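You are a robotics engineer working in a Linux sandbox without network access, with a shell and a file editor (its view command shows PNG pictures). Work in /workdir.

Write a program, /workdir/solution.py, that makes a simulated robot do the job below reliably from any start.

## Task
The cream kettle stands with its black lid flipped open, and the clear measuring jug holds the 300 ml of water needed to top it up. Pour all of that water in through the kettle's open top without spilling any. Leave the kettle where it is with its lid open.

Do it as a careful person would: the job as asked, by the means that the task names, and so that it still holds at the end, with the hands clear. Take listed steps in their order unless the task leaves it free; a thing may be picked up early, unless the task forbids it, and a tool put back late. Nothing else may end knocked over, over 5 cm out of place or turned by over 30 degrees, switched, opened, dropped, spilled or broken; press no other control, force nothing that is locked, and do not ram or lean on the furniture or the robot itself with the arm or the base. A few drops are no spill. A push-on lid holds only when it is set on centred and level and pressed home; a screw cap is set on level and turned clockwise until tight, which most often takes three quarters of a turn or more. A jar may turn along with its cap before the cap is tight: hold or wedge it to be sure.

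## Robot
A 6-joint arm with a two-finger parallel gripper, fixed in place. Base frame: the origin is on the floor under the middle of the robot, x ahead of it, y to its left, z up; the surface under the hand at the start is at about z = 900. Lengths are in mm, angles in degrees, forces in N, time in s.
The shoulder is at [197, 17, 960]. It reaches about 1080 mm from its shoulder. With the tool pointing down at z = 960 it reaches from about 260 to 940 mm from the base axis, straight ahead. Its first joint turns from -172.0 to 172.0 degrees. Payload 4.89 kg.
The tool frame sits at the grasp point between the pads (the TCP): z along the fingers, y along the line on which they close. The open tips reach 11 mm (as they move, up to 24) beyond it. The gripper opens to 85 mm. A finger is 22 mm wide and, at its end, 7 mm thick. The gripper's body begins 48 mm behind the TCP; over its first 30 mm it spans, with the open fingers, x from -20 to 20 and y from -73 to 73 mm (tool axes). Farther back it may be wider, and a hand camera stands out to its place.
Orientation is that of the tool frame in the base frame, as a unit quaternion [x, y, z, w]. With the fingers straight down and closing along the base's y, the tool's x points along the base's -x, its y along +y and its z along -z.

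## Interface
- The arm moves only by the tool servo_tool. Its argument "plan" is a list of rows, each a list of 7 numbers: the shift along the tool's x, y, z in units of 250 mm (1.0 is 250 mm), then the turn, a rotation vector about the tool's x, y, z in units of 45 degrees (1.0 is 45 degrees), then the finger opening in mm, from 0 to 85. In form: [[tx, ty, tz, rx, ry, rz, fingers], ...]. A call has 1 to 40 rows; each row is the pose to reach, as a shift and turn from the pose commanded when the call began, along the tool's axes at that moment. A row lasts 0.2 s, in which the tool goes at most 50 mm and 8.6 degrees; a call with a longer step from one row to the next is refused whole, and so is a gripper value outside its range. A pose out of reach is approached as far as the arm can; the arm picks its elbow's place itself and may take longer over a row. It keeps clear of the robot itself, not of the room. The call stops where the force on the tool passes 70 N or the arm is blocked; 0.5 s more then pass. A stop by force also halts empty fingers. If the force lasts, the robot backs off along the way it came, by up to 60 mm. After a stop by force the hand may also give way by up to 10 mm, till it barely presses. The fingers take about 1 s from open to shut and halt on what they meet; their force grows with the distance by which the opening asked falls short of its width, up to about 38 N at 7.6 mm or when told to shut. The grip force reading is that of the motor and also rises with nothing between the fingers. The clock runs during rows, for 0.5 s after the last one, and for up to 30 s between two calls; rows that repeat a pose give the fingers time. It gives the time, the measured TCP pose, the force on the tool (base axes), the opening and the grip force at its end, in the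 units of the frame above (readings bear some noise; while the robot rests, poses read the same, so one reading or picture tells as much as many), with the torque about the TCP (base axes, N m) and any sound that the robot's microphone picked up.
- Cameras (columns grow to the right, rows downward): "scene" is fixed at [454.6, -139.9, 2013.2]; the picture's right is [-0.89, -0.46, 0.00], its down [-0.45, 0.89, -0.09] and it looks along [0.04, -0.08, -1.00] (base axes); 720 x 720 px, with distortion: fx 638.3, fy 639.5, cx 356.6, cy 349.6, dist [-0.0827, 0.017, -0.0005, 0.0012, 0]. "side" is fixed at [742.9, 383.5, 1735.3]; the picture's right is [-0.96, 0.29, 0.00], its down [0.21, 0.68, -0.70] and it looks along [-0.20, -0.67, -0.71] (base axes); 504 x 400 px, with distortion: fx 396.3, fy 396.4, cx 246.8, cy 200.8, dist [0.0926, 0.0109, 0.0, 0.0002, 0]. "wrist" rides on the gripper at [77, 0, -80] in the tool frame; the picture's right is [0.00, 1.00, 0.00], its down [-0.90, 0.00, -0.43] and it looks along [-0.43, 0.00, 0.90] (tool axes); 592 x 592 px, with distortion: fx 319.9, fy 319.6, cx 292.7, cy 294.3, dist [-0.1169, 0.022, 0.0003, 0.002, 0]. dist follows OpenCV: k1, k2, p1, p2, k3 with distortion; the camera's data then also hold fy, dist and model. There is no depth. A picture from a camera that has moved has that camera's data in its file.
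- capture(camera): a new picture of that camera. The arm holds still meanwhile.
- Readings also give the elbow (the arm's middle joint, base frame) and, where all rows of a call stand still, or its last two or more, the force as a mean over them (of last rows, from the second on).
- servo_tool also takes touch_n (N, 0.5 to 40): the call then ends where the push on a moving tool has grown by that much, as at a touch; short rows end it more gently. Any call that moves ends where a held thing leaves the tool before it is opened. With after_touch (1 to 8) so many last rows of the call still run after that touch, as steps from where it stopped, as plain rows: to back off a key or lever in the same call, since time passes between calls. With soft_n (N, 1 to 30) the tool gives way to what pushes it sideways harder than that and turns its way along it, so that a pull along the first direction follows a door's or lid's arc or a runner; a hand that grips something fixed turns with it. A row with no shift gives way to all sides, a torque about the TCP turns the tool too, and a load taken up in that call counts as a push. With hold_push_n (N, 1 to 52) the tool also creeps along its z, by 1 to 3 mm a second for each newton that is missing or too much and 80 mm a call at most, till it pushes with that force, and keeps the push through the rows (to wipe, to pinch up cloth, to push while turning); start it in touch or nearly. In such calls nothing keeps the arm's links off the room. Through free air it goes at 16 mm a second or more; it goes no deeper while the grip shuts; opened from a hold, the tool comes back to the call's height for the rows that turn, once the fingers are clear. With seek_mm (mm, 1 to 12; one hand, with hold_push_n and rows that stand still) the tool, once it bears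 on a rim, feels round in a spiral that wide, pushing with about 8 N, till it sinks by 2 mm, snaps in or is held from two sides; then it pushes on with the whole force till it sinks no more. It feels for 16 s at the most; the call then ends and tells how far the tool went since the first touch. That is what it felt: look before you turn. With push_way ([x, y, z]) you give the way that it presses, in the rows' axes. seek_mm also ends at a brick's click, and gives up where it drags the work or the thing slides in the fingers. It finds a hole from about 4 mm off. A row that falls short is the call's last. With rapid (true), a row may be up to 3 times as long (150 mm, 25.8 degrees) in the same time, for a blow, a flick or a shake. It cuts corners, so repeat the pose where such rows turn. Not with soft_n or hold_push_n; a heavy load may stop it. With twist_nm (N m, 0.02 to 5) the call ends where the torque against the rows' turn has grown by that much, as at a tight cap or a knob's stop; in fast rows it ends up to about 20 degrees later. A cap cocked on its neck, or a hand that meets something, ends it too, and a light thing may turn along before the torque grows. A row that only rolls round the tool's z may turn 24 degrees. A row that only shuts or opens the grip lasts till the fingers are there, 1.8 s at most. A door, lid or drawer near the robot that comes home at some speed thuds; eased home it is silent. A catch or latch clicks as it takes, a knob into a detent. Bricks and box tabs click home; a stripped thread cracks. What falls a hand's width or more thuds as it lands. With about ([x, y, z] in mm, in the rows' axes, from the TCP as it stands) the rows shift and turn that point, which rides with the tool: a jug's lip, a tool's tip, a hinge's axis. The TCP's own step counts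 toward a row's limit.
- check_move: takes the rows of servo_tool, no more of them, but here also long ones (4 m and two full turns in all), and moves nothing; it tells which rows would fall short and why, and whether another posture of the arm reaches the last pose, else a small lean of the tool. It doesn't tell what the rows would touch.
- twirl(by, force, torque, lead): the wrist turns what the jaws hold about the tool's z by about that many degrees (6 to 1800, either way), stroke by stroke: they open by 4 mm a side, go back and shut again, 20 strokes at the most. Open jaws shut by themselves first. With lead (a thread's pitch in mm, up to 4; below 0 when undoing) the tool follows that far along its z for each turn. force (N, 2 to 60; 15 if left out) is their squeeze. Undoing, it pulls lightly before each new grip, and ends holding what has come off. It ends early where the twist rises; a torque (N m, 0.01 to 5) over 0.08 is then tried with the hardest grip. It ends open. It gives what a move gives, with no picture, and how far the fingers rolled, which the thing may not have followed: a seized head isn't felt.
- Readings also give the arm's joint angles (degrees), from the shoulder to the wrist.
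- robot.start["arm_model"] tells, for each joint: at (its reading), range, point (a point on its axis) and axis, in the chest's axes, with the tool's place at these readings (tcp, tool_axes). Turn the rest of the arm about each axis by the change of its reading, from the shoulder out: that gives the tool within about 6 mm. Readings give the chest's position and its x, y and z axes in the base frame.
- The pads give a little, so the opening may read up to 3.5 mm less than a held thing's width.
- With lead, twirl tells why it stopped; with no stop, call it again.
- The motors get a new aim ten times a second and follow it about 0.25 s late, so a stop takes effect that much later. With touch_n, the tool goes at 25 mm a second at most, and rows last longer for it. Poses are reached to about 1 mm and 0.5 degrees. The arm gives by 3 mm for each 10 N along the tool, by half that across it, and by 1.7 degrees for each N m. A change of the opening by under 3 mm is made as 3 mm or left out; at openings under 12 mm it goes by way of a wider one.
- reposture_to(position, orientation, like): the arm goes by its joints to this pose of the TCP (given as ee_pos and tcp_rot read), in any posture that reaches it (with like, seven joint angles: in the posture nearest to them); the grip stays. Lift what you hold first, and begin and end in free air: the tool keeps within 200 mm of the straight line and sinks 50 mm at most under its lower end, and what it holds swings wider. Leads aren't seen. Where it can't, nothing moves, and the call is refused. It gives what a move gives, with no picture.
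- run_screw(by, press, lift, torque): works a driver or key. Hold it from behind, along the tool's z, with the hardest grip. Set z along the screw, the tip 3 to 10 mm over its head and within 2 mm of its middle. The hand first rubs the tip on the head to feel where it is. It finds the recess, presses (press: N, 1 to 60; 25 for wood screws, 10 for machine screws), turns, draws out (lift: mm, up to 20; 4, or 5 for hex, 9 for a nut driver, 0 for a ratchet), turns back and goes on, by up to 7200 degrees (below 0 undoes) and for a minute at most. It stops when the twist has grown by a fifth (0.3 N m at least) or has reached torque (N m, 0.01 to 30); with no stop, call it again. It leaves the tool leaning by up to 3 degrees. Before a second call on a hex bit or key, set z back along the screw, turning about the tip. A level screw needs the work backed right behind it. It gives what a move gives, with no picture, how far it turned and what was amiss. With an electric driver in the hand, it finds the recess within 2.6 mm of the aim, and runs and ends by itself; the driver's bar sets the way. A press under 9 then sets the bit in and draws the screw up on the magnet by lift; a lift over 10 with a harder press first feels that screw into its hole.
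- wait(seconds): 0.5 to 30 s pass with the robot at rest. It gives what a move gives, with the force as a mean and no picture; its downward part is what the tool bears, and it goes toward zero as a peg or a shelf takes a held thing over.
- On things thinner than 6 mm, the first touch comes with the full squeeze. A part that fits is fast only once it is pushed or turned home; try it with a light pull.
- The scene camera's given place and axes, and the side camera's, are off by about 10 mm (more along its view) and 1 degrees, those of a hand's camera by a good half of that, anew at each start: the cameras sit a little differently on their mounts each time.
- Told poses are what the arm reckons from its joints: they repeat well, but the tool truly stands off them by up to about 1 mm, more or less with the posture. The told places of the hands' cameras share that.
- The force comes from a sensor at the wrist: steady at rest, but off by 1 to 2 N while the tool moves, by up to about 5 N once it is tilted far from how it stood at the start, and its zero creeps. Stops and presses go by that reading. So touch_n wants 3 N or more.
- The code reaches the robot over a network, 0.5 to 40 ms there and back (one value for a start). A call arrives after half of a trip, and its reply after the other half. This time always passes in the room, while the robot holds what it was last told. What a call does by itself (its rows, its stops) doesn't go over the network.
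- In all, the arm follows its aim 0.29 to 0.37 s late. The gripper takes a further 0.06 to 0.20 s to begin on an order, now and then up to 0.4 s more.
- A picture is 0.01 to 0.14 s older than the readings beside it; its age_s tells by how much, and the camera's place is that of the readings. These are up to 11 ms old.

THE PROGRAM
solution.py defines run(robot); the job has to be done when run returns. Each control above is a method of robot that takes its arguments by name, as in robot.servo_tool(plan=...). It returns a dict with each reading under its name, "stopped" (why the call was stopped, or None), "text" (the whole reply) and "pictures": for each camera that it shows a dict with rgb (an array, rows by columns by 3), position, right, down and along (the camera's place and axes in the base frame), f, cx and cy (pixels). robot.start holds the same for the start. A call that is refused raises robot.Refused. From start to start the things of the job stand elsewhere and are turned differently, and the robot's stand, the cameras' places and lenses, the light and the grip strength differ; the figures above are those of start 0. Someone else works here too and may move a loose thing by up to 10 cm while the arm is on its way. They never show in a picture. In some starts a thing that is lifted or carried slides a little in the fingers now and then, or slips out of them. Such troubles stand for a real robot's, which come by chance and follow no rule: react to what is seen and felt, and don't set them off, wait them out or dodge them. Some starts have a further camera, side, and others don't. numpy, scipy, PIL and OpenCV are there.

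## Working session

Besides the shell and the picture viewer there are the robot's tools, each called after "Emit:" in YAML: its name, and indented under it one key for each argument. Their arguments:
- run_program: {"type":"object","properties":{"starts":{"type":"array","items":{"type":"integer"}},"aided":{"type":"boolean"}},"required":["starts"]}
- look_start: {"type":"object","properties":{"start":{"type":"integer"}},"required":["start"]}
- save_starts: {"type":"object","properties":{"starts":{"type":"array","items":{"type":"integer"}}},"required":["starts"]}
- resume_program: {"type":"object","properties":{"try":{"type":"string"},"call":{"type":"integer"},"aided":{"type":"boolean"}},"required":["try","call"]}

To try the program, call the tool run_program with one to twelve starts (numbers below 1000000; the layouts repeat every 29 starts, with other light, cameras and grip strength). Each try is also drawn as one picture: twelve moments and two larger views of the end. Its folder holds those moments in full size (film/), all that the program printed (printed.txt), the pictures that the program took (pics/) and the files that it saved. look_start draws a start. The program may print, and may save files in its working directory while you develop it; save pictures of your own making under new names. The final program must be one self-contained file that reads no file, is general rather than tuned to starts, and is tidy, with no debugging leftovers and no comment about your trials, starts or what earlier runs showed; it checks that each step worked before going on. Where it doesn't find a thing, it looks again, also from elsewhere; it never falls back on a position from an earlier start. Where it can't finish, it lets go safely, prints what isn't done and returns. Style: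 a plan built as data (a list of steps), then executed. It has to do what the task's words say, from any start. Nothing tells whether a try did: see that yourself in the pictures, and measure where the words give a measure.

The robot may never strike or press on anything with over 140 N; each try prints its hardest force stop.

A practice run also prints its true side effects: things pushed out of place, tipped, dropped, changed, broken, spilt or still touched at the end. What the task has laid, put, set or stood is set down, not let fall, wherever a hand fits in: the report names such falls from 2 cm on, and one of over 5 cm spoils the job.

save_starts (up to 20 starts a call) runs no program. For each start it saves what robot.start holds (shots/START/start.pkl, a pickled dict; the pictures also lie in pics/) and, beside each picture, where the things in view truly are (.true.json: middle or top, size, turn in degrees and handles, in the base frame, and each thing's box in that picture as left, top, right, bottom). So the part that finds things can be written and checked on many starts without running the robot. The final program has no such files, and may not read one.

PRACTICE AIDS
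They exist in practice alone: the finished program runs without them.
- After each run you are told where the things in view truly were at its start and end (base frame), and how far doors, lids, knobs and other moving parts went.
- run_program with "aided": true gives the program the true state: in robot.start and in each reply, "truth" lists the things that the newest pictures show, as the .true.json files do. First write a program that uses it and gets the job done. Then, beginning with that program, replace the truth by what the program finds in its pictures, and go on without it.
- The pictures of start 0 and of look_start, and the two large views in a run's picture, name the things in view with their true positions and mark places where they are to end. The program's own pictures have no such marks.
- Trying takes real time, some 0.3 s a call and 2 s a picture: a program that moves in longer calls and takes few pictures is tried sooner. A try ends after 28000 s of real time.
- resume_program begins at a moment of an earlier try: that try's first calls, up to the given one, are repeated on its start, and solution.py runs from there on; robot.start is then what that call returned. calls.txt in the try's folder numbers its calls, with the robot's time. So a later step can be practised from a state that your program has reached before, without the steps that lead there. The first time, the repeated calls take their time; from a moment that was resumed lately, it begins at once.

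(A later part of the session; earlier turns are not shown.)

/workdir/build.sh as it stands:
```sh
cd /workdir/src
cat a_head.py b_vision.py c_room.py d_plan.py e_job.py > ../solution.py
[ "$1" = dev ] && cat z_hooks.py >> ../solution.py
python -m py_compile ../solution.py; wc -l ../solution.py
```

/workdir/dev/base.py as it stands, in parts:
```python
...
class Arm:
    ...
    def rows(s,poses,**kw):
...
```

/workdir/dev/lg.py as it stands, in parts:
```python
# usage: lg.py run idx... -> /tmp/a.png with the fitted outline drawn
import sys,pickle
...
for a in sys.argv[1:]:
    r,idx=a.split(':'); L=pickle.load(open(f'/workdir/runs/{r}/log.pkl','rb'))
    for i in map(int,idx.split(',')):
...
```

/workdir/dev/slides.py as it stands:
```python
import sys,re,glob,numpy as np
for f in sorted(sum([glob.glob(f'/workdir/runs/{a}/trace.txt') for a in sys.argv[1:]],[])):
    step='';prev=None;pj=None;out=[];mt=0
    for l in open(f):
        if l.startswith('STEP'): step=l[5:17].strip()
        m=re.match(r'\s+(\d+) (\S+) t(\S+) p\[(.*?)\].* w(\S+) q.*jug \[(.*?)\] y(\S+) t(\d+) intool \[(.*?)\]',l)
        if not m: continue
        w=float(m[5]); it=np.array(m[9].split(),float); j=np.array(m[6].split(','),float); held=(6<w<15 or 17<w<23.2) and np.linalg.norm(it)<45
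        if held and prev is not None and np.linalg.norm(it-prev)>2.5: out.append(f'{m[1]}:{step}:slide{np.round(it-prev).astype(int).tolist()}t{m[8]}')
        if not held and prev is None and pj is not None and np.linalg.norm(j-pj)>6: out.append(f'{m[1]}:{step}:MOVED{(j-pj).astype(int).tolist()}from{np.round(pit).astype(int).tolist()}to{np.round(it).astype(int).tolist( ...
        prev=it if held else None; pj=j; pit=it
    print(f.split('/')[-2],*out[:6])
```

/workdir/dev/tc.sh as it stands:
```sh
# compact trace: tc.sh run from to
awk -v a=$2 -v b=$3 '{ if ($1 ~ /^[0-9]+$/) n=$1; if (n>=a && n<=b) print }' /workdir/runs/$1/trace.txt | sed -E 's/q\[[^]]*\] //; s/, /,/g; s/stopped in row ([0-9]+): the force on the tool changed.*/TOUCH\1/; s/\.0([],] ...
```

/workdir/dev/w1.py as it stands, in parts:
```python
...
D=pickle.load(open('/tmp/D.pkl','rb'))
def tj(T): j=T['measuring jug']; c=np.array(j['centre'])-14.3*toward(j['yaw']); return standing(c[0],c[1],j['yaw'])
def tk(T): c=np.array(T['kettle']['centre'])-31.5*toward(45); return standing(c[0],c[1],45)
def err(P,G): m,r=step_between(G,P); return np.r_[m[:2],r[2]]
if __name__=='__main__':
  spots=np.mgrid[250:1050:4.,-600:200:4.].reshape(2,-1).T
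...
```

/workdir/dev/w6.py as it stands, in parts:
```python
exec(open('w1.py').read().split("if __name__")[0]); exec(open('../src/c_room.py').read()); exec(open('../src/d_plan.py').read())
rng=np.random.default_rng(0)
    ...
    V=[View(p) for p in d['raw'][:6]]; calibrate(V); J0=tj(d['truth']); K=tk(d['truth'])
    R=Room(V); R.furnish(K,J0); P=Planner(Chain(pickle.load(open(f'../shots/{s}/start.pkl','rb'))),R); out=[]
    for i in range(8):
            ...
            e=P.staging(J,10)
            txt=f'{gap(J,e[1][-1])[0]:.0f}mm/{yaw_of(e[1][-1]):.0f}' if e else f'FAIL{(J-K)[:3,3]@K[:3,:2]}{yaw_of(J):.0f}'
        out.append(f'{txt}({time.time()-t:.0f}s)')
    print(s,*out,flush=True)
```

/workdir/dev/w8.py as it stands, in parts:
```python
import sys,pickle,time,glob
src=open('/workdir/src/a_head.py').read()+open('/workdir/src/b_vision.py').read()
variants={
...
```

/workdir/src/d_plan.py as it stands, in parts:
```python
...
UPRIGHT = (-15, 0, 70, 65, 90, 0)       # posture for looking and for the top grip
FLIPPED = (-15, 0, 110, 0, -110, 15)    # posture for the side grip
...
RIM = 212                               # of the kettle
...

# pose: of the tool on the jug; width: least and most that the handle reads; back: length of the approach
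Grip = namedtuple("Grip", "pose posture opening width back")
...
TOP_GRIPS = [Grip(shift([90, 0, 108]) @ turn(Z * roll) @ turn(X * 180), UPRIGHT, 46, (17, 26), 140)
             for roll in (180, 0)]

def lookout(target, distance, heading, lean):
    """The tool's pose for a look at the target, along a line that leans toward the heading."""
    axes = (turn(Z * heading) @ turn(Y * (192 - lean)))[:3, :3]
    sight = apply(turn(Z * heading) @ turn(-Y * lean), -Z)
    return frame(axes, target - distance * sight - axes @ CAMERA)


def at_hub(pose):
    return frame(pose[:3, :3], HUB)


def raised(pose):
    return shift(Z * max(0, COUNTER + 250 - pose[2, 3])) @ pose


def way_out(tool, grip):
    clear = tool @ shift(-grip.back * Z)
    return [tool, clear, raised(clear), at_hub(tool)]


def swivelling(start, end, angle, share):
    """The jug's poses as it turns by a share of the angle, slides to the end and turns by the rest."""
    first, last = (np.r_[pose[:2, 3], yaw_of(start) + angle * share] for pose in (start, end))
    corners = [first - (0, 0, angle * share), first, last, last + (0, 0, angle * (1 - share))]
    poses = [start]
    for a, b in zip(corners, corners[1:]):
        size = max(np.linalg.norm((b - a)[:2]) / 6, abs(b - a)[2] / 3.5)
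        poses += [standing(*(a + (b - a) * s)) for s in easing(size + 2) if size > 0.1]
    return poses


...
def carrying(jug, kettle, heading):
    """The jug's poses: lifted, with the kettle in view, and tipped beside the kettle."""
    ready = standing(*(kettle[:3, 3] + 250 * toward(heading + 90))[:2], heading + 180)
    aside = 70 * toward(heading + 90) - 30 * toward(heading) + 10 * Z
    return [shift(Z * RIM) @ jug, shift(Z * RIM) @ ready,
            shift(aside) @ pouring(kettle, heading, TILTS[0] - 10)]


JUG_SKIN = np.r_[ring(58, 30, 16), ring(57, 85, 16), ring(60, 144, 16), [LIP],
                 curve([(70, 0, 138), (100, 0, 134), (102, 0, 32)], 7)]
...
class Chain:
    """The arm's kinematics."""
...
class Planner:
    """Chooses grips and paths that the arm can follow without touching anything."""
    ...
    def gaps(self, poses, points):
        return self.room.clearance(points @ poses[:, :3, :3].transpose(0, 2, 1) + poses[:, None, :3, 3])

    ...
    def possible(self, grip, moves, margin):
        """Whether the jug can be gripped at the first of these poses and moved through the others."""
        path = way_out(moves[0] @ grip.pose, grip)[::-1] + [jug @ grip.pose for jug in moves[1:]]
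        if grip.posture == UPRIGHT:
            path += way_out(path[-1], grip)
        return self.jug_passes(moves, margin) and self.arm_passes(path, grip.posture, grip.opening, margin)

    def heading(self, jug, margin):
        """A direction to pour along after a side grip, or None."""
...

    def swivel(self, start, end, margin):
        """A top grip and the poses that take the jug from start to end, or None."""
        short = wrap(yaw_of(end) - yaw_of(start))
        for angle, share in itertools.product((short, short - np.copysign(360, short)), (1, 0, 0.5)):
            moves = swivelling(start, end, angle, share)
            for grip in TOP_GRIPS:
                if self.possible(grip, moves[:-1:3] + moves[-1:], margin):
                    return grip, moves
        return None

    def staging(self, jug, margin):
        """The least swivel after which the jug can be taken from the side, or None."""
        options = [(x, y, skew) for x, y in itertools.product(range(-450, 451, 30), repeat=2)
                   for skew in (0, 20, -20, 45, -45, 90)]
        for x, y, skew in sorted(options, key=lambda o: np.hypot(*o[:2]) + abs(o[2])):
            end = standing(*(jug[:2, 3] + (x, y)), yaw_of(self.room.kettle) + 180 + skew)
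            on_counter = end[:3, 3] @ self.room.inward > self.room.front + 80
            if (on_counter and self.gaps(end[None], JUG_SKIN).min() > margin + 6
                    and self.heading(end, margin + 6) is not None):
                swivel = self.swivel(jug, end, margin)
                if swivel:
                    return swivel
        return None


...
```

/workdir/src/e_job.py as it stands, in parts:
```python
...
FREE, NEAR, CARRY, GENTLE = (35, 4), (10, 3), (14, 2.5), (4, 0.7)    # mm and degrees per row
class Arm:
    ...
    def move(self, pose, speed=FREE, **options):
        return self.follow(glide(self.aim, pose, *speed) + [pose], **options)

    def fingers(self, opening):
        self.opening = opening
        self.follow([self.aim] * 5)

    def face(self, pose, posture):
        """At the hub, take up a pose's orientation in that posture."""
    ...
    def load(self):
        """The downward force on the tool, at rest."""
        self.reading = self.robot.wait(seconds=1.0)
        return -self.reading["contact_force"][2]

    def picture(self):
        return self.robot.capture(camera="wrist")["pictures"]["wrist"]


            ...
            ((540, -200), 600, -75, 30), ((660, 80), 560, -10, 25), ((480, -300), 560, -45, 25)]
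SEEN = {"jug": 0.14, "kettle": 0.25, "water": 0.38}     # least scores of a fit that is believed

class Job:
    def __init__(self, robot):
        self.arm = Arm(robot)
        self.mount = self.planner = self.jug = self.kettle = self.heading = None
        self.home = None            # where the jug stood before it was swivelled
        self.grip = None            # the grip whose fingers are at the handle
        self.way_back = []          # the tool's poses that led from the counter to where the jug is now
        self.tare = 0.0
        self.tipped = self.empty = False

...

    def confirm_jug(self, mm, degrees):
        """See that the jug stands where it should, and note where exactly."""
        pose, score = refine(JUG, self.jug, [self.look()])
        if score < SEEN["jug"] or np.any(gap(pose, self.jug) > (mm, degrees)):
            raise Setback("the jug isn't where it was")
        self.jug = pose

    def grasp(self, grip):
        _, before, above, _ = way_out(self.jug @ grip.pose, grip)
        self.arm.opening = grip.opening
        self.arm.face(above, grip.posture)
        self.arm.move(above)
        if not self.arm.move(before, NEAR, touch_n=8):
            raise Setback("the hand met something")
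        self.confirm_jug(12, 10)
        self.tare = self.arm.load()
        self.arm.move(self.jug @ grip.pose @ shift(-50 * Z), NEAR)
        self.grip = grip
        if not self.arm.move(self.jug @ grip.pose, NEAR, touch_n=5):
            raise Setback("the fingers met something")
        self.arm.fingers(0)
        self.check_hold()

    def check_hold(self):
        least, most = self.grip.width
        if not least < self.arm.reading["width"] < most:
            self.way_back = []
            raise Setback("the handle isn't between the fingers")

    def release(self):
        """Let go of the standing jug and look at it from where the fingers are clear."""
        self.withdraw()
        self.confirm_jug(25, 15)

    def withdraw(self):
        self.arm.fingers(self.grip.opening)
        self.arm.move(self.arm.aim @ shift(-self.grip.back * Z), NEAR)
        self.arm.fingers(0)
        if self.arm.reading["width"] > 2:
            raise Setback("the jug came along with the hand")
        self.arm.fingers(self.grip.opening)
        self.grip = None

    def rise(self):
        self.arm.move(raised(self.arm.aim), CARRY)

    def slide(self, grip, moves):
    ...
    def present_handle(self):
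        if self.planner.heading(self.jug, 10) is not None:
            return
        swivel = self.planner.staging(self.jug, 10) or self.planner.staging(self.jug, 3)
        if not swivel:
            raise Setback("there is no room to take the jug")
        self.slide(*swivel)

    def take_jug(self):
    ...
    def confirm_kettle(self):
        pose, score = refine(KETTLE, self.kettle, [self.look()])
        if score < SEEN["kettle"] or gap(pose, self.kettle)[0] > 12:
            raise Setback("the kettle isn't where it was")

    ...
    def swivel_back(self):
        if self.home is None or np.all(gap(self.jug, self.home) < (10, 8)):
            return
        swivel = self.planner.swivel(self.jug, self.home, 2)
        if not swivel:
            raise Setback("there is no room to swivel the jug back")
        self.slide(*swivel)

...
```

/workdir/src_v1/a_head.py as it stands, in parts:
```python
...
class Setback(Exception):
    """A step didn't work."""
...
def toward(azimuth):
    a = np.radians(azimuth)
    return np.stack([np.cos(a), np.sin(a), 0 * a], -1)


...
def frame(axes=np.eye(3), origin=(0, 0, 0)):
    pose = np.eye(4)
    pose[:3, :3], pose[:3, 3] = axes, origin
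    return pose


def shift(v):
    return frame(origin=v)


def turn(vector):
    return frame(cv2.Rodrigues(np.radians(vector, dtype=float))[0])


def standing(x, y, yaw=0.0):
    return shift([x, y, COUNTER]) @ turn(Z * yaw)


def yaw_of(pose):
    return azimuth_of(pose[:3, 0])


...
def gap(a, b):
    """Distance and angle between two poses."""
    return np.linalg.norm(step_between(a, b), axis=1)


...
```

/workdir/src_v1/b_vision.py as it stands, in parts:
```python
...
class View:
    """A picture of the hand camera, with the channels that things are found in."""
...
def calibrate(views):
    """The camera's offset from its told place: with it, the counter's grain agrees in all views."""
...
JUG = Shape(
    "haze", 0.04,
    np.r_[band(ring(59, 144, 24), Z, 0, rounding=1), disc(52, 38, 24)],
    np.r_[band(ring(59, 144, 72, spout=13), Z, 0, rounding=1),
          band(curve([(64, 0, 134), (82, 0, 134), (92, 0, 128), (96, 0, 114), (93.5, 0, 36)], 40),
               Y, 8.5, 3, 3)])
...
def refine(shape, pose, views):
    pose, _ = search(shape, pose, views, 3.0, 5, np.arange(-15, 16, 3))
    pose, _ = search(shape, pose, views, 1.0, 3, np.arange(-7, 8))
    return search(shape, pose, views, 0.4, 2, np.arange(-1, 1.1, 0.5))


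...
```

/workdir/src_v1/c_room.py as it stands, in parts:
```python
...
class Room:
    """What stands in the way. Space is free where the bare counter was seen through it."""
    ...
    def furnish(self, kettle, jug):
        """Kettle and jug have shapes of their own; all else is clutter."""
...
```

Emit:
run_program:
  starts: [108,110,109,106,105,101]
  aided: true

```text
start 108: the program ran to its end; ended at 276 s after 102 calls; force stops 0; side effects: none; picture: runs/013_start108/film.png
truly, at the start (base frame, mm): measuring jug middle [572.0, -44.0, 972.0], turned -37.0 degrees; kettle middle [801.0, -262.0, 1014.0], turned 45.0 degrees; mug middle [489.0, -192.0, 947.0], turned -115.0 degrees; mug middle [398.0, -285.0, 947.0], turned -140.0 degrees
truly, at the end (base frame, mm): measuring jug middle [572.0, -43.0, 972.0], turned -38.0 degrees; kettle middle [801.0, -262.0, 1014.0], turned 45.0 degrees; mug middle [489.0, -192.0, 947.0], turned -115.0 degrees
truly, parts that move: kettle lid turns from 0 (shut) to 82 (open) degrees: 82 at the start, 81.8 to 82 on the way, 81.8 at the end; toaster browning dial turns from 0 (shut) to 250 (open) degrees: 100 at the start, 100 to 100 on the way, 100 at the end; toaster lever slides from 0 (shut) to 76 (open) mm: -0 at the start, -0 to -0 on the way, -0 at the end; toaster cancel button slides from 0 (shut) to 2 (open) mm: -0 at the start, -0 to -0 on the way, -0 at the end; kettle switch turns from 0 (shut) to 14 (open) degrees: 0 at the start, 0 to 0 on the way, 0 at the end
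Done: the water is in the kettle.

start 110: the program ran to its end; ended at 313 s after 118 calls; force stops 0; side effects: none; picture: runs/013_start110/film.png
truly, at the start (base frame, mm): measuring jug middle [682.0, 56.0, 972.0], turned 136.0 degrees; kettle middle [816.0, -174.0, 1014.0], turned 45.0 degrees; mug middle [504.0, -104.0, 947.0], turned -115.0 degrees; mug middle [413.0, -196.0, 947.0], turned -140.0 degrees; kettle lid middle [831.0, -158.0, 1172.0], turned to 82.0 degrees (shut 0.0, open 82.0)
truly, at the end (base frame, mm): measuring jug middle [681.0, 53.0, 972.0], turned 135.0 degrees; kettle middle [816.0, -174.0, 1014.0], turned 45.0 degrees; mug middle [504.0, -104.0, 947.0], turned -115.0 degrees; mug middle [413.0, -196.0, 947.0], turned -140.0 degrees
truly, parts that move: kettle lid turns from 0 (shut) to 82 (open) degrees: 82 at the start, 81.8 to 82 on the way, 81.8 at the end; toaster browning dial turns from 0 (shut) to 250 (open) degrees: 100 at the start, 100 to 100 on the way, 100 at the end; toaster lever slides from 0 (shut) to 76 (open) mm: -0 at the start, -0 to -0 on the way, -0 at the end; toaster cancel button slides from 0 (shut) to 2 (open) mm: -0 at the start, -0 to -0 on the way, -0 at the end; kettle switch turns from 0 (shut) to 14 (open) degrees: 0 at the start, 0 to 0 on the way, 0 at the end
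Couldn't swivel the jug back: the jug isn't where it was.
Done: the water is in the kettle.

start 109: the program ran to its end; ended at 342 s after 117 calls; force stops 0; side effects: none; picture: runs/013_start109/film.png
truly, at the start (base frame, mm): measuring jug middle [681.0, -207.0, 972.0], turned 135.0 degrees; kettle middle [846.0, -307.0, 1014.0], turned 45.0 degrees
truly, at the end (base frame, mm): measuring jug middle [681.0, -210.0, 972.0], turned 135.0 degrees; kettle middle [846.0, -307.0, 1014.0], turned 45.0 degrees
truly, parts that move: kettle lid turns from 0 (shut) to 82 (open) degrees: 82 at the start, 81.8 to 82 on the way, 81.8 at the end; toaster lever slides from 0 (shut) to 76 (open) mm: -0 at the start, -0 to -0 on the way, -0 at the end; toaster browning dial turns from 0 (shut) to 250 (open) degrees: 100 at the start, 100 to 100 on the way, 100 at the end; toaster cancel button slides from 0 (shut) to 2 (open) mm: -0 at the start, -0 to -0 on the way, -0 at the end; kettle switch turns from 0 (shut) to 14 (open) degrees: 0 at the start, 0 to 0 on the way, 0 at the end
Couldn't swivel the jug back: the jug isn't where it was.
Done: the water is in the kettle.

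start 106: the program ran to its end; ended at 309 s after 111 calls; force stops 0; side effects: none; picture: runs/013_start106/film.png
truly, at the start (base frame, mm): measuring jug middle [582.0, 24.0, 972.0], turned -42.0 degrees; kettle middle [768.0, -152.0, 1014.0], turned 45.0 degrees; mug middle [456.0, -82.0, 947.0], turned -115.0 degrees; mug middle [364.0, -174.0, 947.0], turned -140.0 degrees; kettle lid middle [783.0, -136.0, 1172.0], turned to 82.0 degrees (shut 0.0, open 82.0)
truly, at the end (base frame, mm): measuring jug middle [580.0, 26.0, 972.0], turned -42.0 degrees; kettle middle [768.0, -152.0, 1014.0], turned 45.0 degrees; mug middle [456.0, -82.0, 947.0], turned -115.0 degrees; kettle lid middle [782.0, -136.0, 1172.0], turned to 81.8 degrees (shut 0.0, open 82.0); mug middle [364.0, -174.0, 947.0], turned -140.0 degrees
truly, parts that move: kettle lid turns from 0 (shut) to 82 (open) degrees: 82 at the start, 81.8 to 82 on the way, 81.8 at the end; toaster browning dial turns from 0 (shut) to 250 (open) degrees: 100 at the start, 100 to 100 on the way, 100 at the end; toaster lever slides from 0 (shut) to 76 (open) mm: -0 at the start, -0 to -0 on the way, -0 at the end; toaster cancel button slides from 0 (shut) to 2 (open) mm: -0 at the start, -0 to -0 on the way, -0 at the end
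Couldn't set the jug down: the jug isn't where it was.
Done: the water is in the kettle.

start 105: the program ran to its end; ended at 261 s after 98 calls; force stops 0; side effects: none; picture: runs/013_start105/film.png
truly, at the start (base frame, mm): measuring jug middle [611.0, -38.0, 972.0], turned -140.0 degrees; kettle middle [809.0, -251.0, 1014.0], turned 45.0 degrees
truly, at the end (base frame, mm): measuring jug middle [607.0, -33.0, 972.0], turned -145.0 degrees; kettle middle [809.0, -251.0, 1014.0], turned 45.0 degrees; mug middle [497.0, -182.0, 947.0], turned -115.0 degrees
truly, parts that move: kettle lid turns from 0 (shut) to 82 (open) degrees: 82 at the start, 81.8 to 82 on the way, 81.8 at the end; toaster browning dial turns from 0 (shut) to 250 (open) degrees: 100 at the start, 100 to 100 on the way, 100 at the end; toaster lever slides from 0 (shut) to 76 (open) mm: -0 at the start, -0 to -0 on the way, -0 at the end; toaster cancel button slides from 0 (shut) to 2 (open) mm: -0 at the start, -0 to -0 on the way, -0 at the end; kettle switch turns from 0 (shut) to 14 (open) degrees: 0 at the start, 0 to 0 on the way, 0 at the end
Couldn't swivel the jug back: the jug isn't where it was.
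Done: the water is in the kettle.

start 101: the program ran to its end; ended at 339 s after 115 calls; force stops 0; side effects: none; picture: runs/013_start101/film.png
truly, at the start (base frame, mm): measuring jug middle [529.0, -4.0, 972.0], turned 142.0 degrees; kettle middle [754.0, -215.0, 1014.0], turned 45.0 degrees; mug middle [442.0, -145.0, 947.0], turned -115.0 degrees
truly, at the end (base frame, mm): measuring jug middle [527.0, -8.0, 972.0], turned 141.0 degrees; kettle middle [754.0, -215.0, 1014.0], turned 45.0 degrees; mug middle [442.0, -145.0, 947.0], turned -115.0 degrees; kettle lid middle [769.0, -199.0, 1172.0], turned to 81.8 degrees (shut 0.0, open 82.0)
truly, parts that move: kettle lid turns from 0 (shut) to 82 (open) degrees: 82 at the start, 81.8 to 82 on the way, 81.8 at the end; toaster browning dial turns from 0 (shut) to 250 (open) degrees: 100 at the start, 100 to 100 on the way, 100 at the end; toaster lever slides from 0 (shut) to 76 (open) mm: -0 at the start, -0 to -0 on the way, -0 at the end; toaster cancel button slides from 0 (shut) to 2 (open) mm: -0 at the start, -0 to -0 on the way, -0 at the end; microwave timer dial turns from 0 (shut) to 300 (open) degrees: 0 at the start, 0 to 0 on the way, 0 at the end; kettle switch turns from 0 (shut) to 14 (open) degrees: 0 at the start, 0 to 0 on the way, 0 at the end; microwave power dial turns from 0 (shut) to 180 (open) degrees: 180 at the start, 180 to 180 on the way, 180 at the end
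Couldn't set the jug down: the jug isn't where it was.
Done: the water is in the kettle.
```

```bash
cd /workdir && python dev/slides.py '013*'; for s in 106 101 105; do echo == $s; grep -E '^STEP|fit|EXC|water' runs/013_start$s/trace.txt | sed -n '3,40p' | cut -c1-90 | grep -v -E 'STEP (lift|bring|pour|see)' | head -24; done
```

```text
013_start101
013_start105 56:pour the wat:slide[-1, 0, -3]t48
013_start106
013_start108 47:bring the ju:slide[-1, 0, -5]t3 51:pour the wat:slide[1, -1, -3]t38 53:pour the wat:slide[0, -1, -6]t71
013_start109
013_start110
== 106
STEP swivel the jug's handle within reach
  fit haze 1 score 0.50 moved [-0.3  0.3  0.5] err [-1.4 -0.4  0.5]
  fit haze 1 score 0.41 moved [-0.3  0.3 -1. ] err [-1.7 -0.2 -0.5]
  fit haze 1 score 0.14 moved [ 3.5 -0.9 -0. ] err [ 2.1 -1.3  0.5]
  fit haze 1 score 0.47 moved [ 1.  -1.8  1. ] err [ 0.6 -1.  -0. ]
STEP take the jug by its handle
  fit haze 1 score 0.20 moved [ 1.8 -1.  -2.5] err [ 2.4 -2.  -2.5]
  fit haze 1 score 0.14 moved [ -0.  -13.3  13. ] err [  0.6 -14.3  13. ]
  fit haze 1 score 0.20 moved [  4.7   6.9 -11.5] err [  5.2   5.9 -11.5]
  fit haze 1 score 0.22 moved [ 0.7  2.7 -1.5] err [ 1.3  1.7 -1.5]
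  fit dark 1 score 0.30 moved [ 1.5  0.7 -1. ] err [-1.6  4.2 -2. ]
  fit dark 1 score 0.32 moved [ 1.1  0.3 -0.5] err [-2.   3.8 -1.5]
STEP set the jug down
  fit haze 1 score 0.16 moved [  3.5 -13.2  15.5] err [  1.4 -11.4   9.5]
EXC Setback("the jug isn't where it was")
STEP find the jug and the kettle
  fit haze 2 score 0.40 moved [-0.2 -0.7  0.5] err [ 0.8 -1.7  0.5]
  water 2 0.09
STEP swivel the jug back
  fit haze 1 score 0.47 moved [-0.4  0.5 -0. ] err [ 0.4 -1.2  0.5]
  fit haze 1 score 0.32 moved [-0.3 -1.  -0. ] err [ 0.1 -2.2  0.5]
  fit haze 1 score 0.18 moved [ 1.3  1.8 -1. ] err [ 1.7  0.6 -0.5]
  fit haze 1 score 0.50 moved [-3.5  0.1 -1.5] err [-2.2 -0.6 -1. ]
STEP take the hand clear
== 101
STEP swivel the jug's handle within reach
  fit haze 1 score 0.51 moved [1.1 0.9 0. ] err [2.1 0.6 0. ]
  fit haze 1 score 0.35 moved [ 0.8 -0.4  0.5] err [2.9 0.3 0.5]
  fit haze 1 score 0.10 moved [ 8.9 -3.2  3. ] err [11.  -2.6  3. ]
  fit haze 1 score 0.49 moved [-1.4 -1.4  0. ] err [ 0.5 -1.9  0.5]
STEP take the jug by its handle
  fit haze 1 score 0.26 moved [ 0.2 -1.3 -2. ] err [ 0.6 -3.2 -1.5]
  fit haze 1 score 0.21 moved [-0.2 -7.9  0.5] err [ 0.3 -9.9  1. ]
  fit haze 1 score 0.20 moved [ -0.3 -12.6   2.5] err [  0.3 -14.5   3. ]
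  fit haze 1 score 0.19 moved [ 0.  -2.   1.5] err [ 0.5 -3.9  2. ]
  fit dark 1 score 0.32 moved [0.7 1.3 0. ] err [-0.6  3.8 -0.5]
  fit dark 1 score 0.32 moved [ 1.3  1.3 -0.5] err [-0.   3.8 -1. ]
STEP set the jug down
  fit haze 1 score 0.18 moved [  2.6 -22.2  18. ] err [  2.5 -22.3  16.5]
EXC Setback("the jug isn't where it was")
STEP find the jug and the kettle
  fit haze 2 score 0.33 moved [ 0.3 -0.3  0.5] err [-0.3 -2.1  0. ]
  water 2 0.21
STEP swivel the jug back
  fit haze 1 score 0.50 moved [ 0.6 -0.   0. ] err [ 0.3 -2.2  0. ]
  fit haze 1 score 0.30 moved [-0.  -0.6  0.5] err [ 0.2 -2.7  0.5]
  fit haze 1 score 0.11 moved [ 17.9   6.2 -17.5] err [ 18.2   4.  -17.5]
  fit haze 1 score 0.48 moved [-1.7  3.8 -1. ] err [ 1.3 -0.2 -0. ]
STEP take the hand clear
== 105
STEP swivel the jug's handle within reach
  fit haze 1 score 0.52 moved [ 2.4 -0.2 -0.5] err [-0.2 -1.1 -0. ]
  fit haze 1 score 0.31 moved [0.9 0.5 0. ] err [ 0.7 -0.6 -0. ]
  fit haze 1 score 0.18 moved [-0.5  4.4 -2.5] err [-0.7  3.2 -2.5]
  fit haze 1 score 0.52 moved [-0.3  0.3 -0. ] err [-0.1 -1.1  1. ]
STEP take the jug by its handle
  fit haze 1 score 0.18 moved [ 2.2 -3.5 -9. ] err [ 2.1 -4.5 -8. ]
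  fit haze 1 score 0.19 moved [-1.  -9.6 -1. ] err [ -0.9 -10.7  -0. ]
  fit haze 1 score 0.22 moved [-0.8 -8.6 -1. ] err [-0.8 -9.7 -0. ]
  fit haze 1 score 0.17 moved [-0.7 -0.7 -0. ] err [-0.8 -1.8  1. ]
  fit dark 1 score 0.27 moved [ 1.3  0.7 -0.5] err [ 0.8  2.1 -1.5]
  fit dark 1 score 0.32 moved [ 1.  -1.   0.5] err [ 0.5  0.4 -0.5]
STEP set the jug down
  fit haze 1 score 0.23 moved [ -0.3 -17.8  -1.5] err [ -0.7 -13.4   7.5]
  water 1 0.08
STEP swivel the jug back
  fit haze 1 score 0.53 moved [ 2.3 12.3 -7.5] err [-0.  -0.9  0. ]
EXC Setback("the jug isn't where it was")
STEP find the jug and the kettle
  fit haze 2 score 0.37 moved [ 0.3 -0.2 -0.5] err [-1.8 -1.7 -0.5]
  water 2 0.16
STEP swivel the jug back
STEP take the hand clear
```

```bash
cd /workdir/dev && cat > sh2.py <<'E'
# usage: sh2.py tag,tag run run ... -> /tmp/a.png (picture + haze, true outline drawn)
import sys,pickle
exec(open('/workdir/src/a_head.py').read()+open('/workdir/src/b_vision.py').read())
tags=sys.argv[1].split(','); rows=[]
for r in sys.argv[2:]:
    L=pickle.load(open(f'/workdir/runs/{r}/log.pkl','rb')); ims=[]
    for t in tags:
        t,k=(t.split(':')+['0'])[:2]
        c=[l for l in L if l.get('tag')==t]
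        if len(c)<=int(k): ims.append(np.zeros((592,592,3),np.uint8)); continue
        l=c[int(k)]; im=np.ascontiguousarray(l['pic']['rgb'][...,::-1])
        cv2.putText(im,f'{r} {t}',(5,585),0,.7,(0,255,255),2); ims.append(im)
    rows.append(np.hstack(ims))
im=np.vstack(rows); f=min(1,1700/im.shape[1])
cv2.imwrite('/tmp/a.png',cv2.resize(im,None,fx=f,fy=f,interpolation=cv2.INTER_AREA))
E
python sh2.py side_above,side70,side0,top65,top0 013_start108 013_start109 013_start101
```

```text
(no output)
```

View /tmp/a.png

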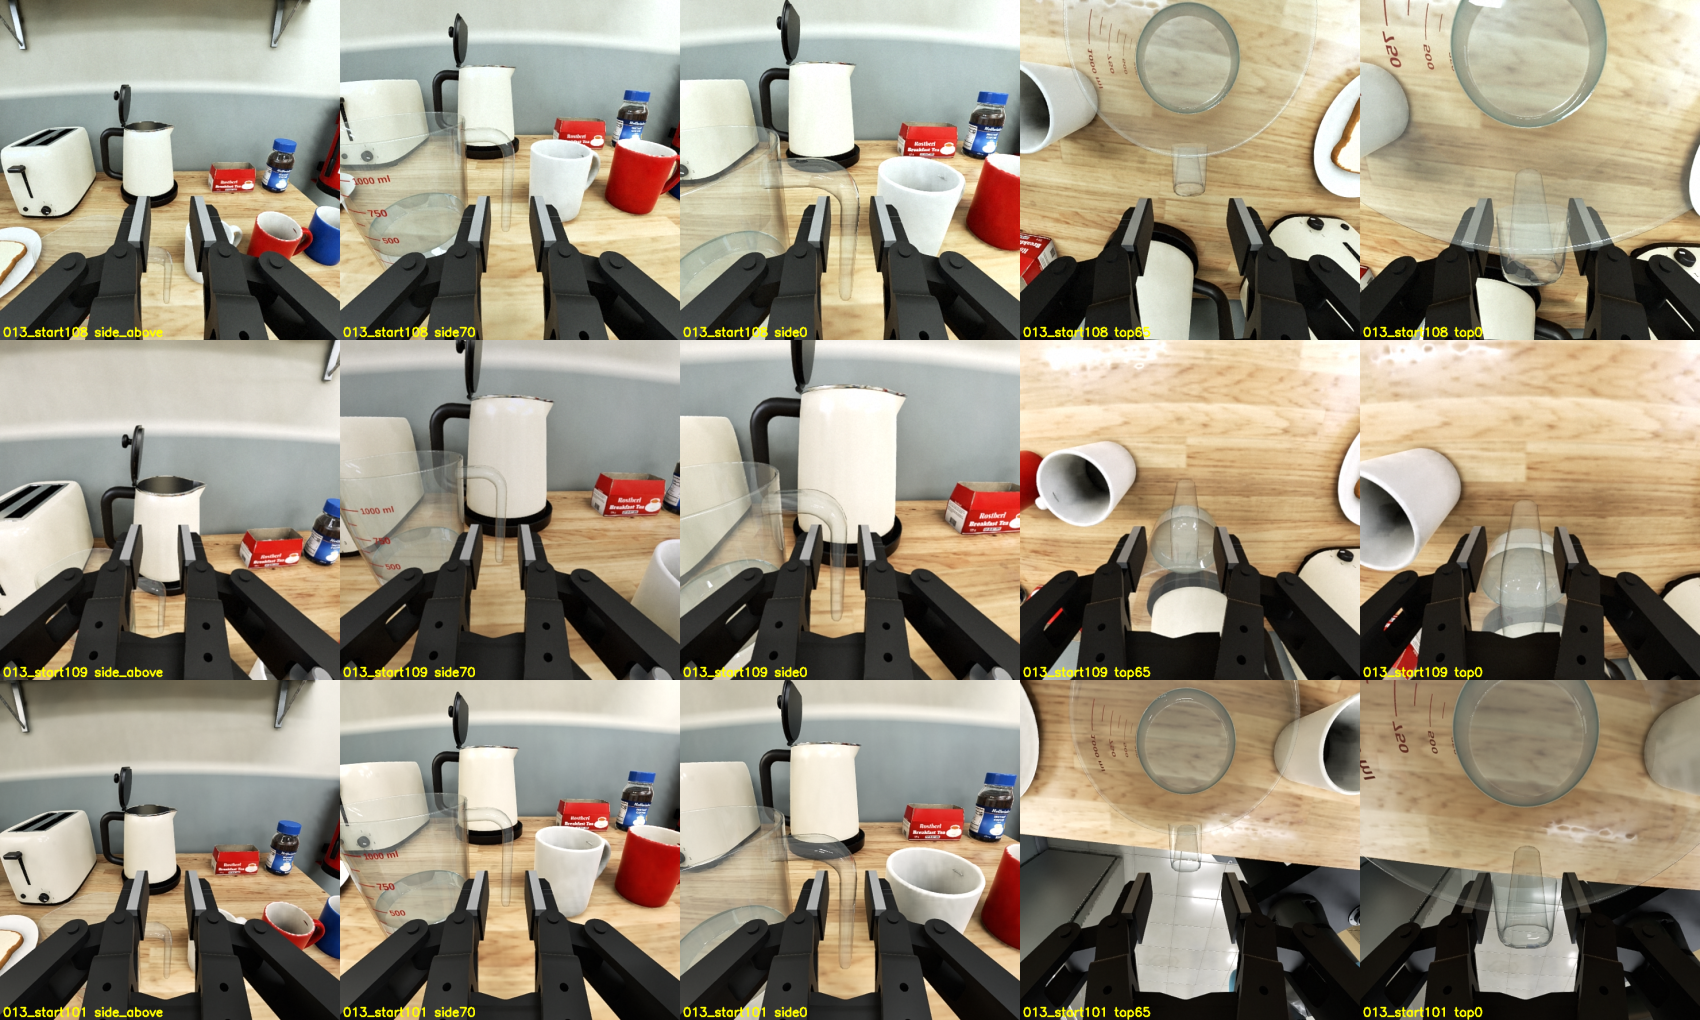

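```bash
cd /workdir && python - <<'E'
import pickle
print(pickle.load(open('shots/1/start.pkl','rb'))['arm_model']['range'])
E
sh dev/tc.sh 013_start108 42 72 | cut -c1-170 | sed -E 's/M\[[^]]*\] //'; grep -E 'fit haze 1' runs/013_start109/trace.txt runs/013_start110/trace.txt | awk '{printf "%s ",$6}'
```

```text
[[-170.0, 170.0], [-95.0, 112.0], [0.0, 0.0], [2.0, 164.0], [-66.0, 273.0], [-170.0, 170.0], [-175.0, 175.0]]
  42 servo8 t109.5 p[487.2,-64.7,1002.1] F[3.4,-1.1,0.3] w24.3 jug [553,-16,972] y-136.0 t0 intool [-22.1  -0.6  10.6] 
  fit haze 1 score 0.18 moved [-1.6  9.9 -3. ] err [-1.9 11.5 -3. ]
  44 servo5 t111.8 p[487.2,-64.6,1002.3] F[3.9,-0.8,0.5] w10.5 jug [553,-17,973] y-136.0 t0 intool [-22.3   0.3  11.4] 
STEP lift and weigh the jug
  45 servo13 t115.0 p[487.1,-64.4,1032.3] F[3.6,-1.6,-5.3] w9.9 jug [551,-17,998] y-136.0 t3 intool [-23.3   0.9  11.1] 
  46 wait0 t116.6 p[487.1,-64.4,1032.2] F[3.6,-1.5,-5.1] w9.9 jug [551,-17,998] y-136.0 t3 intool [-23.2   0.9  11. ] 
STEP bring the jug to the kettle
  47 servo22 t121.6 p[487.5,-64.4,1214.1] F[3.7,-1.1,-4.6] w9.6 jug [546,-12,1178] y-134.0 t3 intool [-24.1   0.6   5.8] 
  48 servo15 t125.2 p[515.8,-185.7,1214.1] F[4.2,-1.2,-4.7] w9.6 jug [570,-128,1178] y-129.0 t3 intool [-25.1   1.1   5.3] 
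  fit dark 1 score 0.35 moved [ 9.9 -4.7  0.5] err [ 5.1 -5.8 -1. ]
STEP pour the water into the kettle
  50 wait0 t126.8 p[515.8,-185.7,1214.2] F[4.2,-1.1,-4.7] w9.6 jug [570,-128,1178] y-129.0 t3 intool [-25.2   1.1   5.3] 
  51 servo26 t132.6 p[580.3,-383.8,1271.7] F[4.1,-1.4,-4.6] w9.6 jug [608,-349,1197] y-127.0 t38 intool [-24.2   0.2   2.6] 
  52 servo15 t136.2 p[661.5,-398,1288.5] F[3.9,-1.1,-4.7] w9.6 jug [680,-373,1207] y-125.0 t48 intool [-24.8   0.    3. ] 
  53 servo40 t144.8 p[694.2,-361.3,1292.3] F[3.9,-1.6,-3.5] w9.3 jug [688,-361,1205] y-126.0 t71 intool [-24.3  -0.6  -3.1] 
  54 servo40 t153.4 p[737.9,-312.6,1304.9] F[3.8,-1.7,-1.5] w9.3 jug [708,-338,1226] y27.0 t95 intool [-24.8  -1.1  -3.1] 
  55 servo17 t157.5 p[758.7,-289.8,1307.9] F[4.1,-1.7,-1.9] w9.3 jug [720,-325,1237] y41.0 t105 intool [-24.3  -0.3  -3.8] 
  56 wait0 t162.0 p[758.6,-290,1308] F[4.3,-1.6,-1.8] w9.3 jug [720,-325,1237] y41.0 t105 intool [-24.8  -0.5  -3.2] 
  57 servo24 t167.4 p[661.8,-398.4,1288.9] F[4.4,-1.4,-1.3] w9.3 jug [679,-371,1207] y-129.0 t47 intool [-24.7  -0.6  -3.3] 
  58 servo11 t170.2 p[580.3,-383.8,1271.9] F[4.3,-1.9,-1.4] w9.3 jug [606,-347,1197] y-129.0 t38 intool [-24.1  -0.4  -2.9] 
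  59 servo26 t176.0 p[516.2,-186.2,1213.7] F[4.5,-1.4,-1.5] w9.6 jug [565,-124,1178] y-129.0 t7 intool [-24.7   1.2  -1.7] 
  60 wait0 t177.5 p[516.2,-186.3,1213.7] F[4.7,-1.2,-1.6] w9.6 jug [565,-124,1178] y-129.0 t7 intool [-24.7   1.2  -1.8] 
  fit dark 1 score 0.34 moved [10.3 -4.3  0.5] err [ 5.5 -5.4 -1. ]
STEP set the jug down
  62 servo15 t181.2 p[487.4,-64.1,1214.2] F[4,-1.3,-1.3] w9.6 jug [541,-6,1179] y-134.0 t7 intool [-24.2   0.8  -1. ] 
  63 servo22 t186.2 p[487.4,-64.1,1032.1] F[3.8,-1.6,-0.9] w9.6 jug [541,-6,997] y-134.0 t6 intool [-24.1   1.7  -1.7] 
  64 wait0 t187.8 p[487.3,-64.1,1032.2] F[3.6,-1.5,-0.9] w9.6 jug [541,-6,997] y-134.0 t6 intool [-24.2   1.6  -1.6] 
  65 servo25 t191.3 p[487.4,-64.3,1011.8] F[3.8,-1.5,-1.2] w9.3 jug [542,-7,977] y-134.0 t6 intool [-23.8   1.6  -1.8] TOUCH15
  66 wait0 t192.8 p[487.4,-64.3,1011.8] F[4,-1.7,-1] w9.3 jug [542,-7,977] y-134.0 t6 intool [-23.8   1.6  -1.8] 
  67 servo12 t194.2 p[487.4,-64.6,1011.6] F[3.9,-1.7,-0.5] w9.3 jug [542,-7,977] y-134.0 t5 intool [-24.6   1.4  -2. ] TOUCH4
  68 wait0 t195.7 p[487.4,-64.6,1011.6] F[3.6,-1.7,-0.3] w9.3 jug [542,-7,977] y-134.0 t5 intool [-24.6   1.4  -2. ] 
  69 servo12 t197.0 p[487.2,-65,1011.1] F[3.9,-1.3,-0.4] w9.3 jug [542,-7,977] y-135.0 t5 intool [-24.1   0.9  -2.1] TOUCH4
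  70 wait0 t198.5 p[487.5,-64.1,1011.1] F[4,-1.9,0] w9.3 jug [542,-6,977] y-135.0 t5 intool [-24.1   1.1  -2.4] 
  71 servo12 t200.0 p[487.4,-64.1,1010.2] F[3.8,-1.5,0.2] w9.6 jug [542,-6,977] y-135.0 t5 intool [-24.2   1.1  -2.3] TOUCH5
  72 wait0 t201.5 p[487.1,-63.8,1010.3] F[3.3,-1.4,1.4] w9.6 jug [542,-6,977] y-135.0 t5 intool [-24.3   1.1  -2. ] 
0.19 0.13 0.14 0.21 0.20 0.16 0.14 0.18 0.13 0.23 0.24 0.25 0.20 0.24 0.24 0.20 0.14 0.24 0.21 0.14 0.17 0.12 0.17 0.30 0.27 0.25 0.15 0.29 
```

```bash
cd /workdir && cat > dev/ed.py <<'E'
def edit(p,*pairs):
    p='/workdir/src/'+p; s=open(p).read()
    for a,b in pairs:
        if isinstance(a,tuple):
            i=s.index(a[0]); j=s.index(a[1],i); s=s[:i]+b+s[j:]
        else:
            assert s.count(a)==1,(s.count(a),a); s=s.replace(a,b)
    open(p,'w').write(s)
E
cd dev && python - <<'E'
from ed import edit
edit('d_plan.py',
(('# pose: of the tool on the jug','def lookout'),'''# The tool's poses on the jug: gripping, just clear of it, and looking at it on the way in or out.
# width: the least and the most that the fingers read when they hold.
Grip = namedtuple("Grip", "pose clear look posture opening width")


def side_grip():
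    """Level fingers on the handle, just under its top, which catches the jug if it slides."""
    pose = frame(np.c_[Z, X, Y], (95, -12, 103))
    return Grip(pose, pose @ shift(-50 * Z), pose @ shift(-72 * Z) @ turn(-Y * 22), FLIPPED, 24, (6, 15))


def top_grip(point, roll, opening, width):
    pose = shift(point) @ turn(Z * roll) @ turn(X * 180)
    clear, look = (frame(pose[:3, :3], (x, y, 185)) for x, y in (point[:2], (30, 0)))
    return Grip(pose, clear, look @ shift(-30 * X), UPRIGHT, opening, width)


SIDE_GRIP = side_grip()
HANDLE_GRIPS = [top_grip((90, 0, 108), roll, 46, (17, 26)) for roll in (180, 0)]
RIM_GRIPS = [top_grip(58 * toward(azimuth) + 132 * Z, azimuth + roll, 26, (1, 8))
             for azimuth in (50, -50, 90, -90, 125, -125) for roll in (90, -90)]


'''),
(('def way_out','def swivelling'),'''def way_out(jug, grip):
    look = jug @ grip.look
    return [jug @ grip.pose, jug @ grip.clear, look, raised(look), at_hub(look)]


'''),
('shift(Z * RIM) @ ready,','shift(Z * (RIM + 35)) @ ready,'),
('way_out(moves[0] @ grip.pose, grip)[::-1]','way_out(moves[0], grip)[::-1]'),
('path += way_out(path[-1], grip)','path += way_out(moves[-1], grip)'),
('def swivel(self, start, end, margin):','def swivel(self, start, end, grips, margin):'),
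('for grip in TOP_GRIPS:','for grip in grips:'),
('def staging(self, jug, margin):','def staging(self, jug, grips, margin):'),
('self.swivel(jug, end, margin)','self.swivel(jug, end, grips, margin)'),
)
edit('e_job.py',
('SEEN = {"jug": 0.14, "kettle": 0.25, "water": 0.38}     # least scores of a fit that is believed',
 'SEEN = {"jug": 0.15, "kettle": 0.23, "water": 0.38}     # least scores of a fit that is believed'),
('''        self.grip = None            # the grip''','''        self.doubted = None         # where the jug last seemed to be missing
        self.grip = None            # the grip'''),
(('    def confirm_jug','    def check_hold'),'''    def confirm_jug(self, mm, degrees):
        """See that the jug stands where it should. A second survey outweighs this one picture."""
        pose, score = refine(JUG, self.jug, [self.look()])
        if score > SEEN["jug"] and np.all(gap(pose, self.jug) < (mm, degrees)):
            self.jug = pose
        elif self.doubted is None or np.any(gap(self.doubted, self.jug) > (10, 10)):
            self.doubted = self.jug
            raise Setback("the jug isn't where it was")

    def approach(self, pose):
        if not self.arm.move(pose, NEAR, touch_n=5):
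            raise Setback("the hand met something")

    def grasp(self, grip):
        look = self.jug @ grip.look
        self.arm.opening = grip.opening
        self.arm.face(look, grip.posture)
        self.arm.move(raised(look))
        self.arm.move(look, NEAR)
        self.confirm_jug(12, 10)
        self.arm.move(self.jug @ grip.clear, NEAR)
        self.grip = grip
        self.tare = self.arm.load()
        self.approach(self.jug @ grip.pose)
        self.arm.fingers(0)
        self.check_hold()

'''),
('"the handle isn\'t between the fingers"','"the fingers don\'t hold the jug"'),
(('    def release','    def rise'),'''    def release(self):
        """Let go of the standing jug and see that it stays behind."""
        look = self.jug @ self.grip.look
        self.withdraw()
        self.arm.move(look, NEAR)
        self.confirm_jug(25, 20)

    def withdraw(self):
        self.arm.fingers(self.grip.opening)
        self.arm.move(self.arm.aim @ np.linalg.inv(self.grip.pose) @ self.grip.clear, NEAR)
        self.arm.fingers(0)
        if self.arm.reading["width"] > 1.5:
            raise Setback("the jug came along with the hand")
        self.arm.opening, self.grip = self.grip.opening, None

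'''),
('''        swivel = self.planner.staging(self.jug, 10) or self.planner.staging(self.jug, 3)
        if not swivel:
            raise Setback("there is no room to take the jug")
        self.slide(*swivel)
''','''        for grips, margin in ((HANDLE_GRIPS, 10), (RIM_GRIPS, 10), (HANDLE_GRIPS + RIM_GRIPS, 3)):
            swivel = self.planner.staging(self.jug, grips, margin)
            if swivel:
                return self.slide(*swivel)
        raise Setback("there is no room to take the jug")
'''),
('''        swivel = self.planner.swivel(self.jug, self.home, 2)
''','''        swivel = (self.planner.swivel(self.jug, self.home, HANDLE_GRIPS, 2)
                  or self.planner.swivel(self.jug, self.home, RIM_GRIPS, 2))
'''),
('gap(pose, self.kettle)[0] > 12','gap(pose, self.kettle)[0] > 16'),
)
E
cat > x1.py <<'E'
exec(open('w1.py').read().split("if __name__")[0]); exec(open('../src/c_room.py').read()); exec(open('../src/d_plan.py').read())
rng=np.random.default_rng(int(sys.argv[1]))
for s,d in D.items():
    V=[View(p) for p in d['raw'][:6]]; calibrate(V); J0=tj(d['truth']); K=tk(d['truth'])
    R=Room(V); R.furnish(K,J0); P=Planner(Chain(pickle.load(open(f'../shots/{s}/start.pkl','rb'))),R); out=[]
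    for i in range(int(sys.argv[2])):
        J=J0
        while i:
            J=standing(*(J0[:3,3]+toward(rng.uniform(0,360))*rng.uniform(40,100))[:2],yaw_of(J0))
            if P.gaps(J[None],JUG_SKIN).min()>8 and J[:3,3]@R.inward>R.front+55: break
        t=time.time(); r=P.heading(J,10); txt='direct'
        if r is None:
            for nm,grips,margin in (('H',HANDLE_GRIPS, 10), ('R',RIM_GRIPS, 10), ('A',HANDLE_GRIPS + RIM_GRIPS, 3)):
                e=P.staging(J,grips,margin)
                if e: break
            txt=f'{nm}{[g is e[0] for g in grips].index(True)}:{gap(J,e[1][-1])[0]:.0f}mm/{yaw_of(e[1][-1]):.0f}' if e else f'FAIL{(J-K)[:3,3]@K[:3,:2]}{yaw_of(J):.0f}'
        out.append(f'{txt}({time.time()-t:.0f}s)')
    print(s,*out,flush=True)
E
(timeout 550 python x1.py 0 4 > /tmp/o0.txt &  timeout 550 python x1.py 1 4 > /tmp/o1.txt; wait); cat /tmp/o0.txt; echo; cat /tmp/o1.txt
```

```text
0 H1:60mm/-135(0s) H1:108mm/-135(0s) H1:30mm/-135(0s) H1:120mm/-135(0s)
11 H0:0mm/-135(0s) H0:42mm/-135(0s) H0:30mm/-135(0s) H0:30mm/-135(0s)
13 H0:30mm/-135(0s) R0:85mm/-135(4s) H0:0mm/-135(0s) H0:30mm/-135(0s)
15 H0:335mm/-135(1s) R6:418mm/-135(6s) H0:390mm/-135(1s) R2:418mm/-135(7s)
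2 H0:60mm/-135(0s) H0:30mm/-135(0s) H0:30mm/-135(0s) R1:108mm/-135(4s)
20 H1:60mm/-135(0s) H1:0mm/-135(0s) H1:0mm/-135(0s) H1:0mm/-135(0s)
22 H1:127mm/-135(0s) H1:90mm/-135(0s) H1:85mm/-135(0s) H1:120mm/-135(0s)
25 H0:0mm/-135(0s) H0:30mm/-135(0s) R0:42mm/-135(6s) R0:42mm/-135(6s)
26 H0:0mm/-135(0s) R3:0mm/-135(4s) R0:42mm/-135(4s) H0:30mm/-135(0s)
27 H1:42mm/-135(0s) H1:60mm/-135(0s) R2:127mm/-135(3s) H1:0mm/-135(0s)
5 H0:60mm/-135(0s) R3:0mm/-135(7s) R10:30mm/-135(7s) H0:0mm/-135(0s)
6 direct(0s) H0:60mm/-135(0s) direct(0s) R0:90mm/-135(7s)

0 H1:60mm/-135(0s) H1:95mm/-135(0s) H1:0mm/-135(0s) H1:90mm/-135(0s)
11 H0:0mm/-135(0s) H0:30mm/-135(0s) H0:60mm/-135(0s) H0:30mm/-135(0s)
13 H0:30mm/-135(0s) H0:0mm/-135(0s) H0:0mm/-135(0s) R3:85mm/-135(4s)
15 H0:335mm/-135(1s) H0:366mm/-135(1s) H0:242mm/-135(1s) H0:362mm/-135(1s)
2 H0:60mm/-135(0s) H0:0mm/-135(0s) R1:108mm/-135(3s) H0:67mm/-135(0s)
20 H1:60mm/-135(0s) H1:60mm/-135(0s) H1:0mm/-135(0s) R2:134mm/-135(5s)
22 H1:127mm/-135(0s) H1:42mm/-135(0s) H1:85mm/-135(0s) H1:90mm/-135(0s)
25 H0:0mm/-135(0s) H0:42mm/-135(0s) H0:0mm/-135(0s) H0:30mm/-135(0s)
26 H0:0mm/-135(0s) R3:0mm/-135(4s) H0:0mm/-135(0s) H0:67mm/-135(0s)
27 H1:42mm/-135(0s) R1:90mm/-135(3s) H1:85mm/-135(0s) H1:67mm/-135(0s)
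5 H0:60mm/-135(0s) R3:85mm/-135(7s) H0:30mm/-135(0s) H0:90mm/-135(0s)
6 direct(0s) direct(0s) direct(0s) direct(0s)
```

```bash
cd /workdir && sh build.sh dev; echo "HANDLE_GRIPS[:] = []" >> solution.py; rm -rf __pycache__; cat > dev/sc.py <<'E'
import sys,re,glob
for f in sorted(sum([glob.glob(f'/workdir/runs/{a}/trace.txt') for a in sys.argv[1:]],[])):
    out=[]
    for l in open(f):
        w=l.split()
        if w[0]=='fit':
            e=[float(x) for x in re.findall(r'err \[(.*?)\]',l)[0].split()] if 'err [' in l else None
            out.append(f"{'J' if w[1]=='haze' else 'K'}{w[4][1:]}"+(f"({max(abs(e[0]),abs(e[1])):.0f})" if e else ''))
        elif w[0]=='found': out.append(f'{w[1][0]}{w[2][1:]}')
        elif w[0]=='water': out.append(f'W{w[2][1:]}')
        elif w[0]=='EXC': out.append('!!')
    print(f.split('/')[-2][9:],*out)
E
```

```text
966 ../solution.py
```

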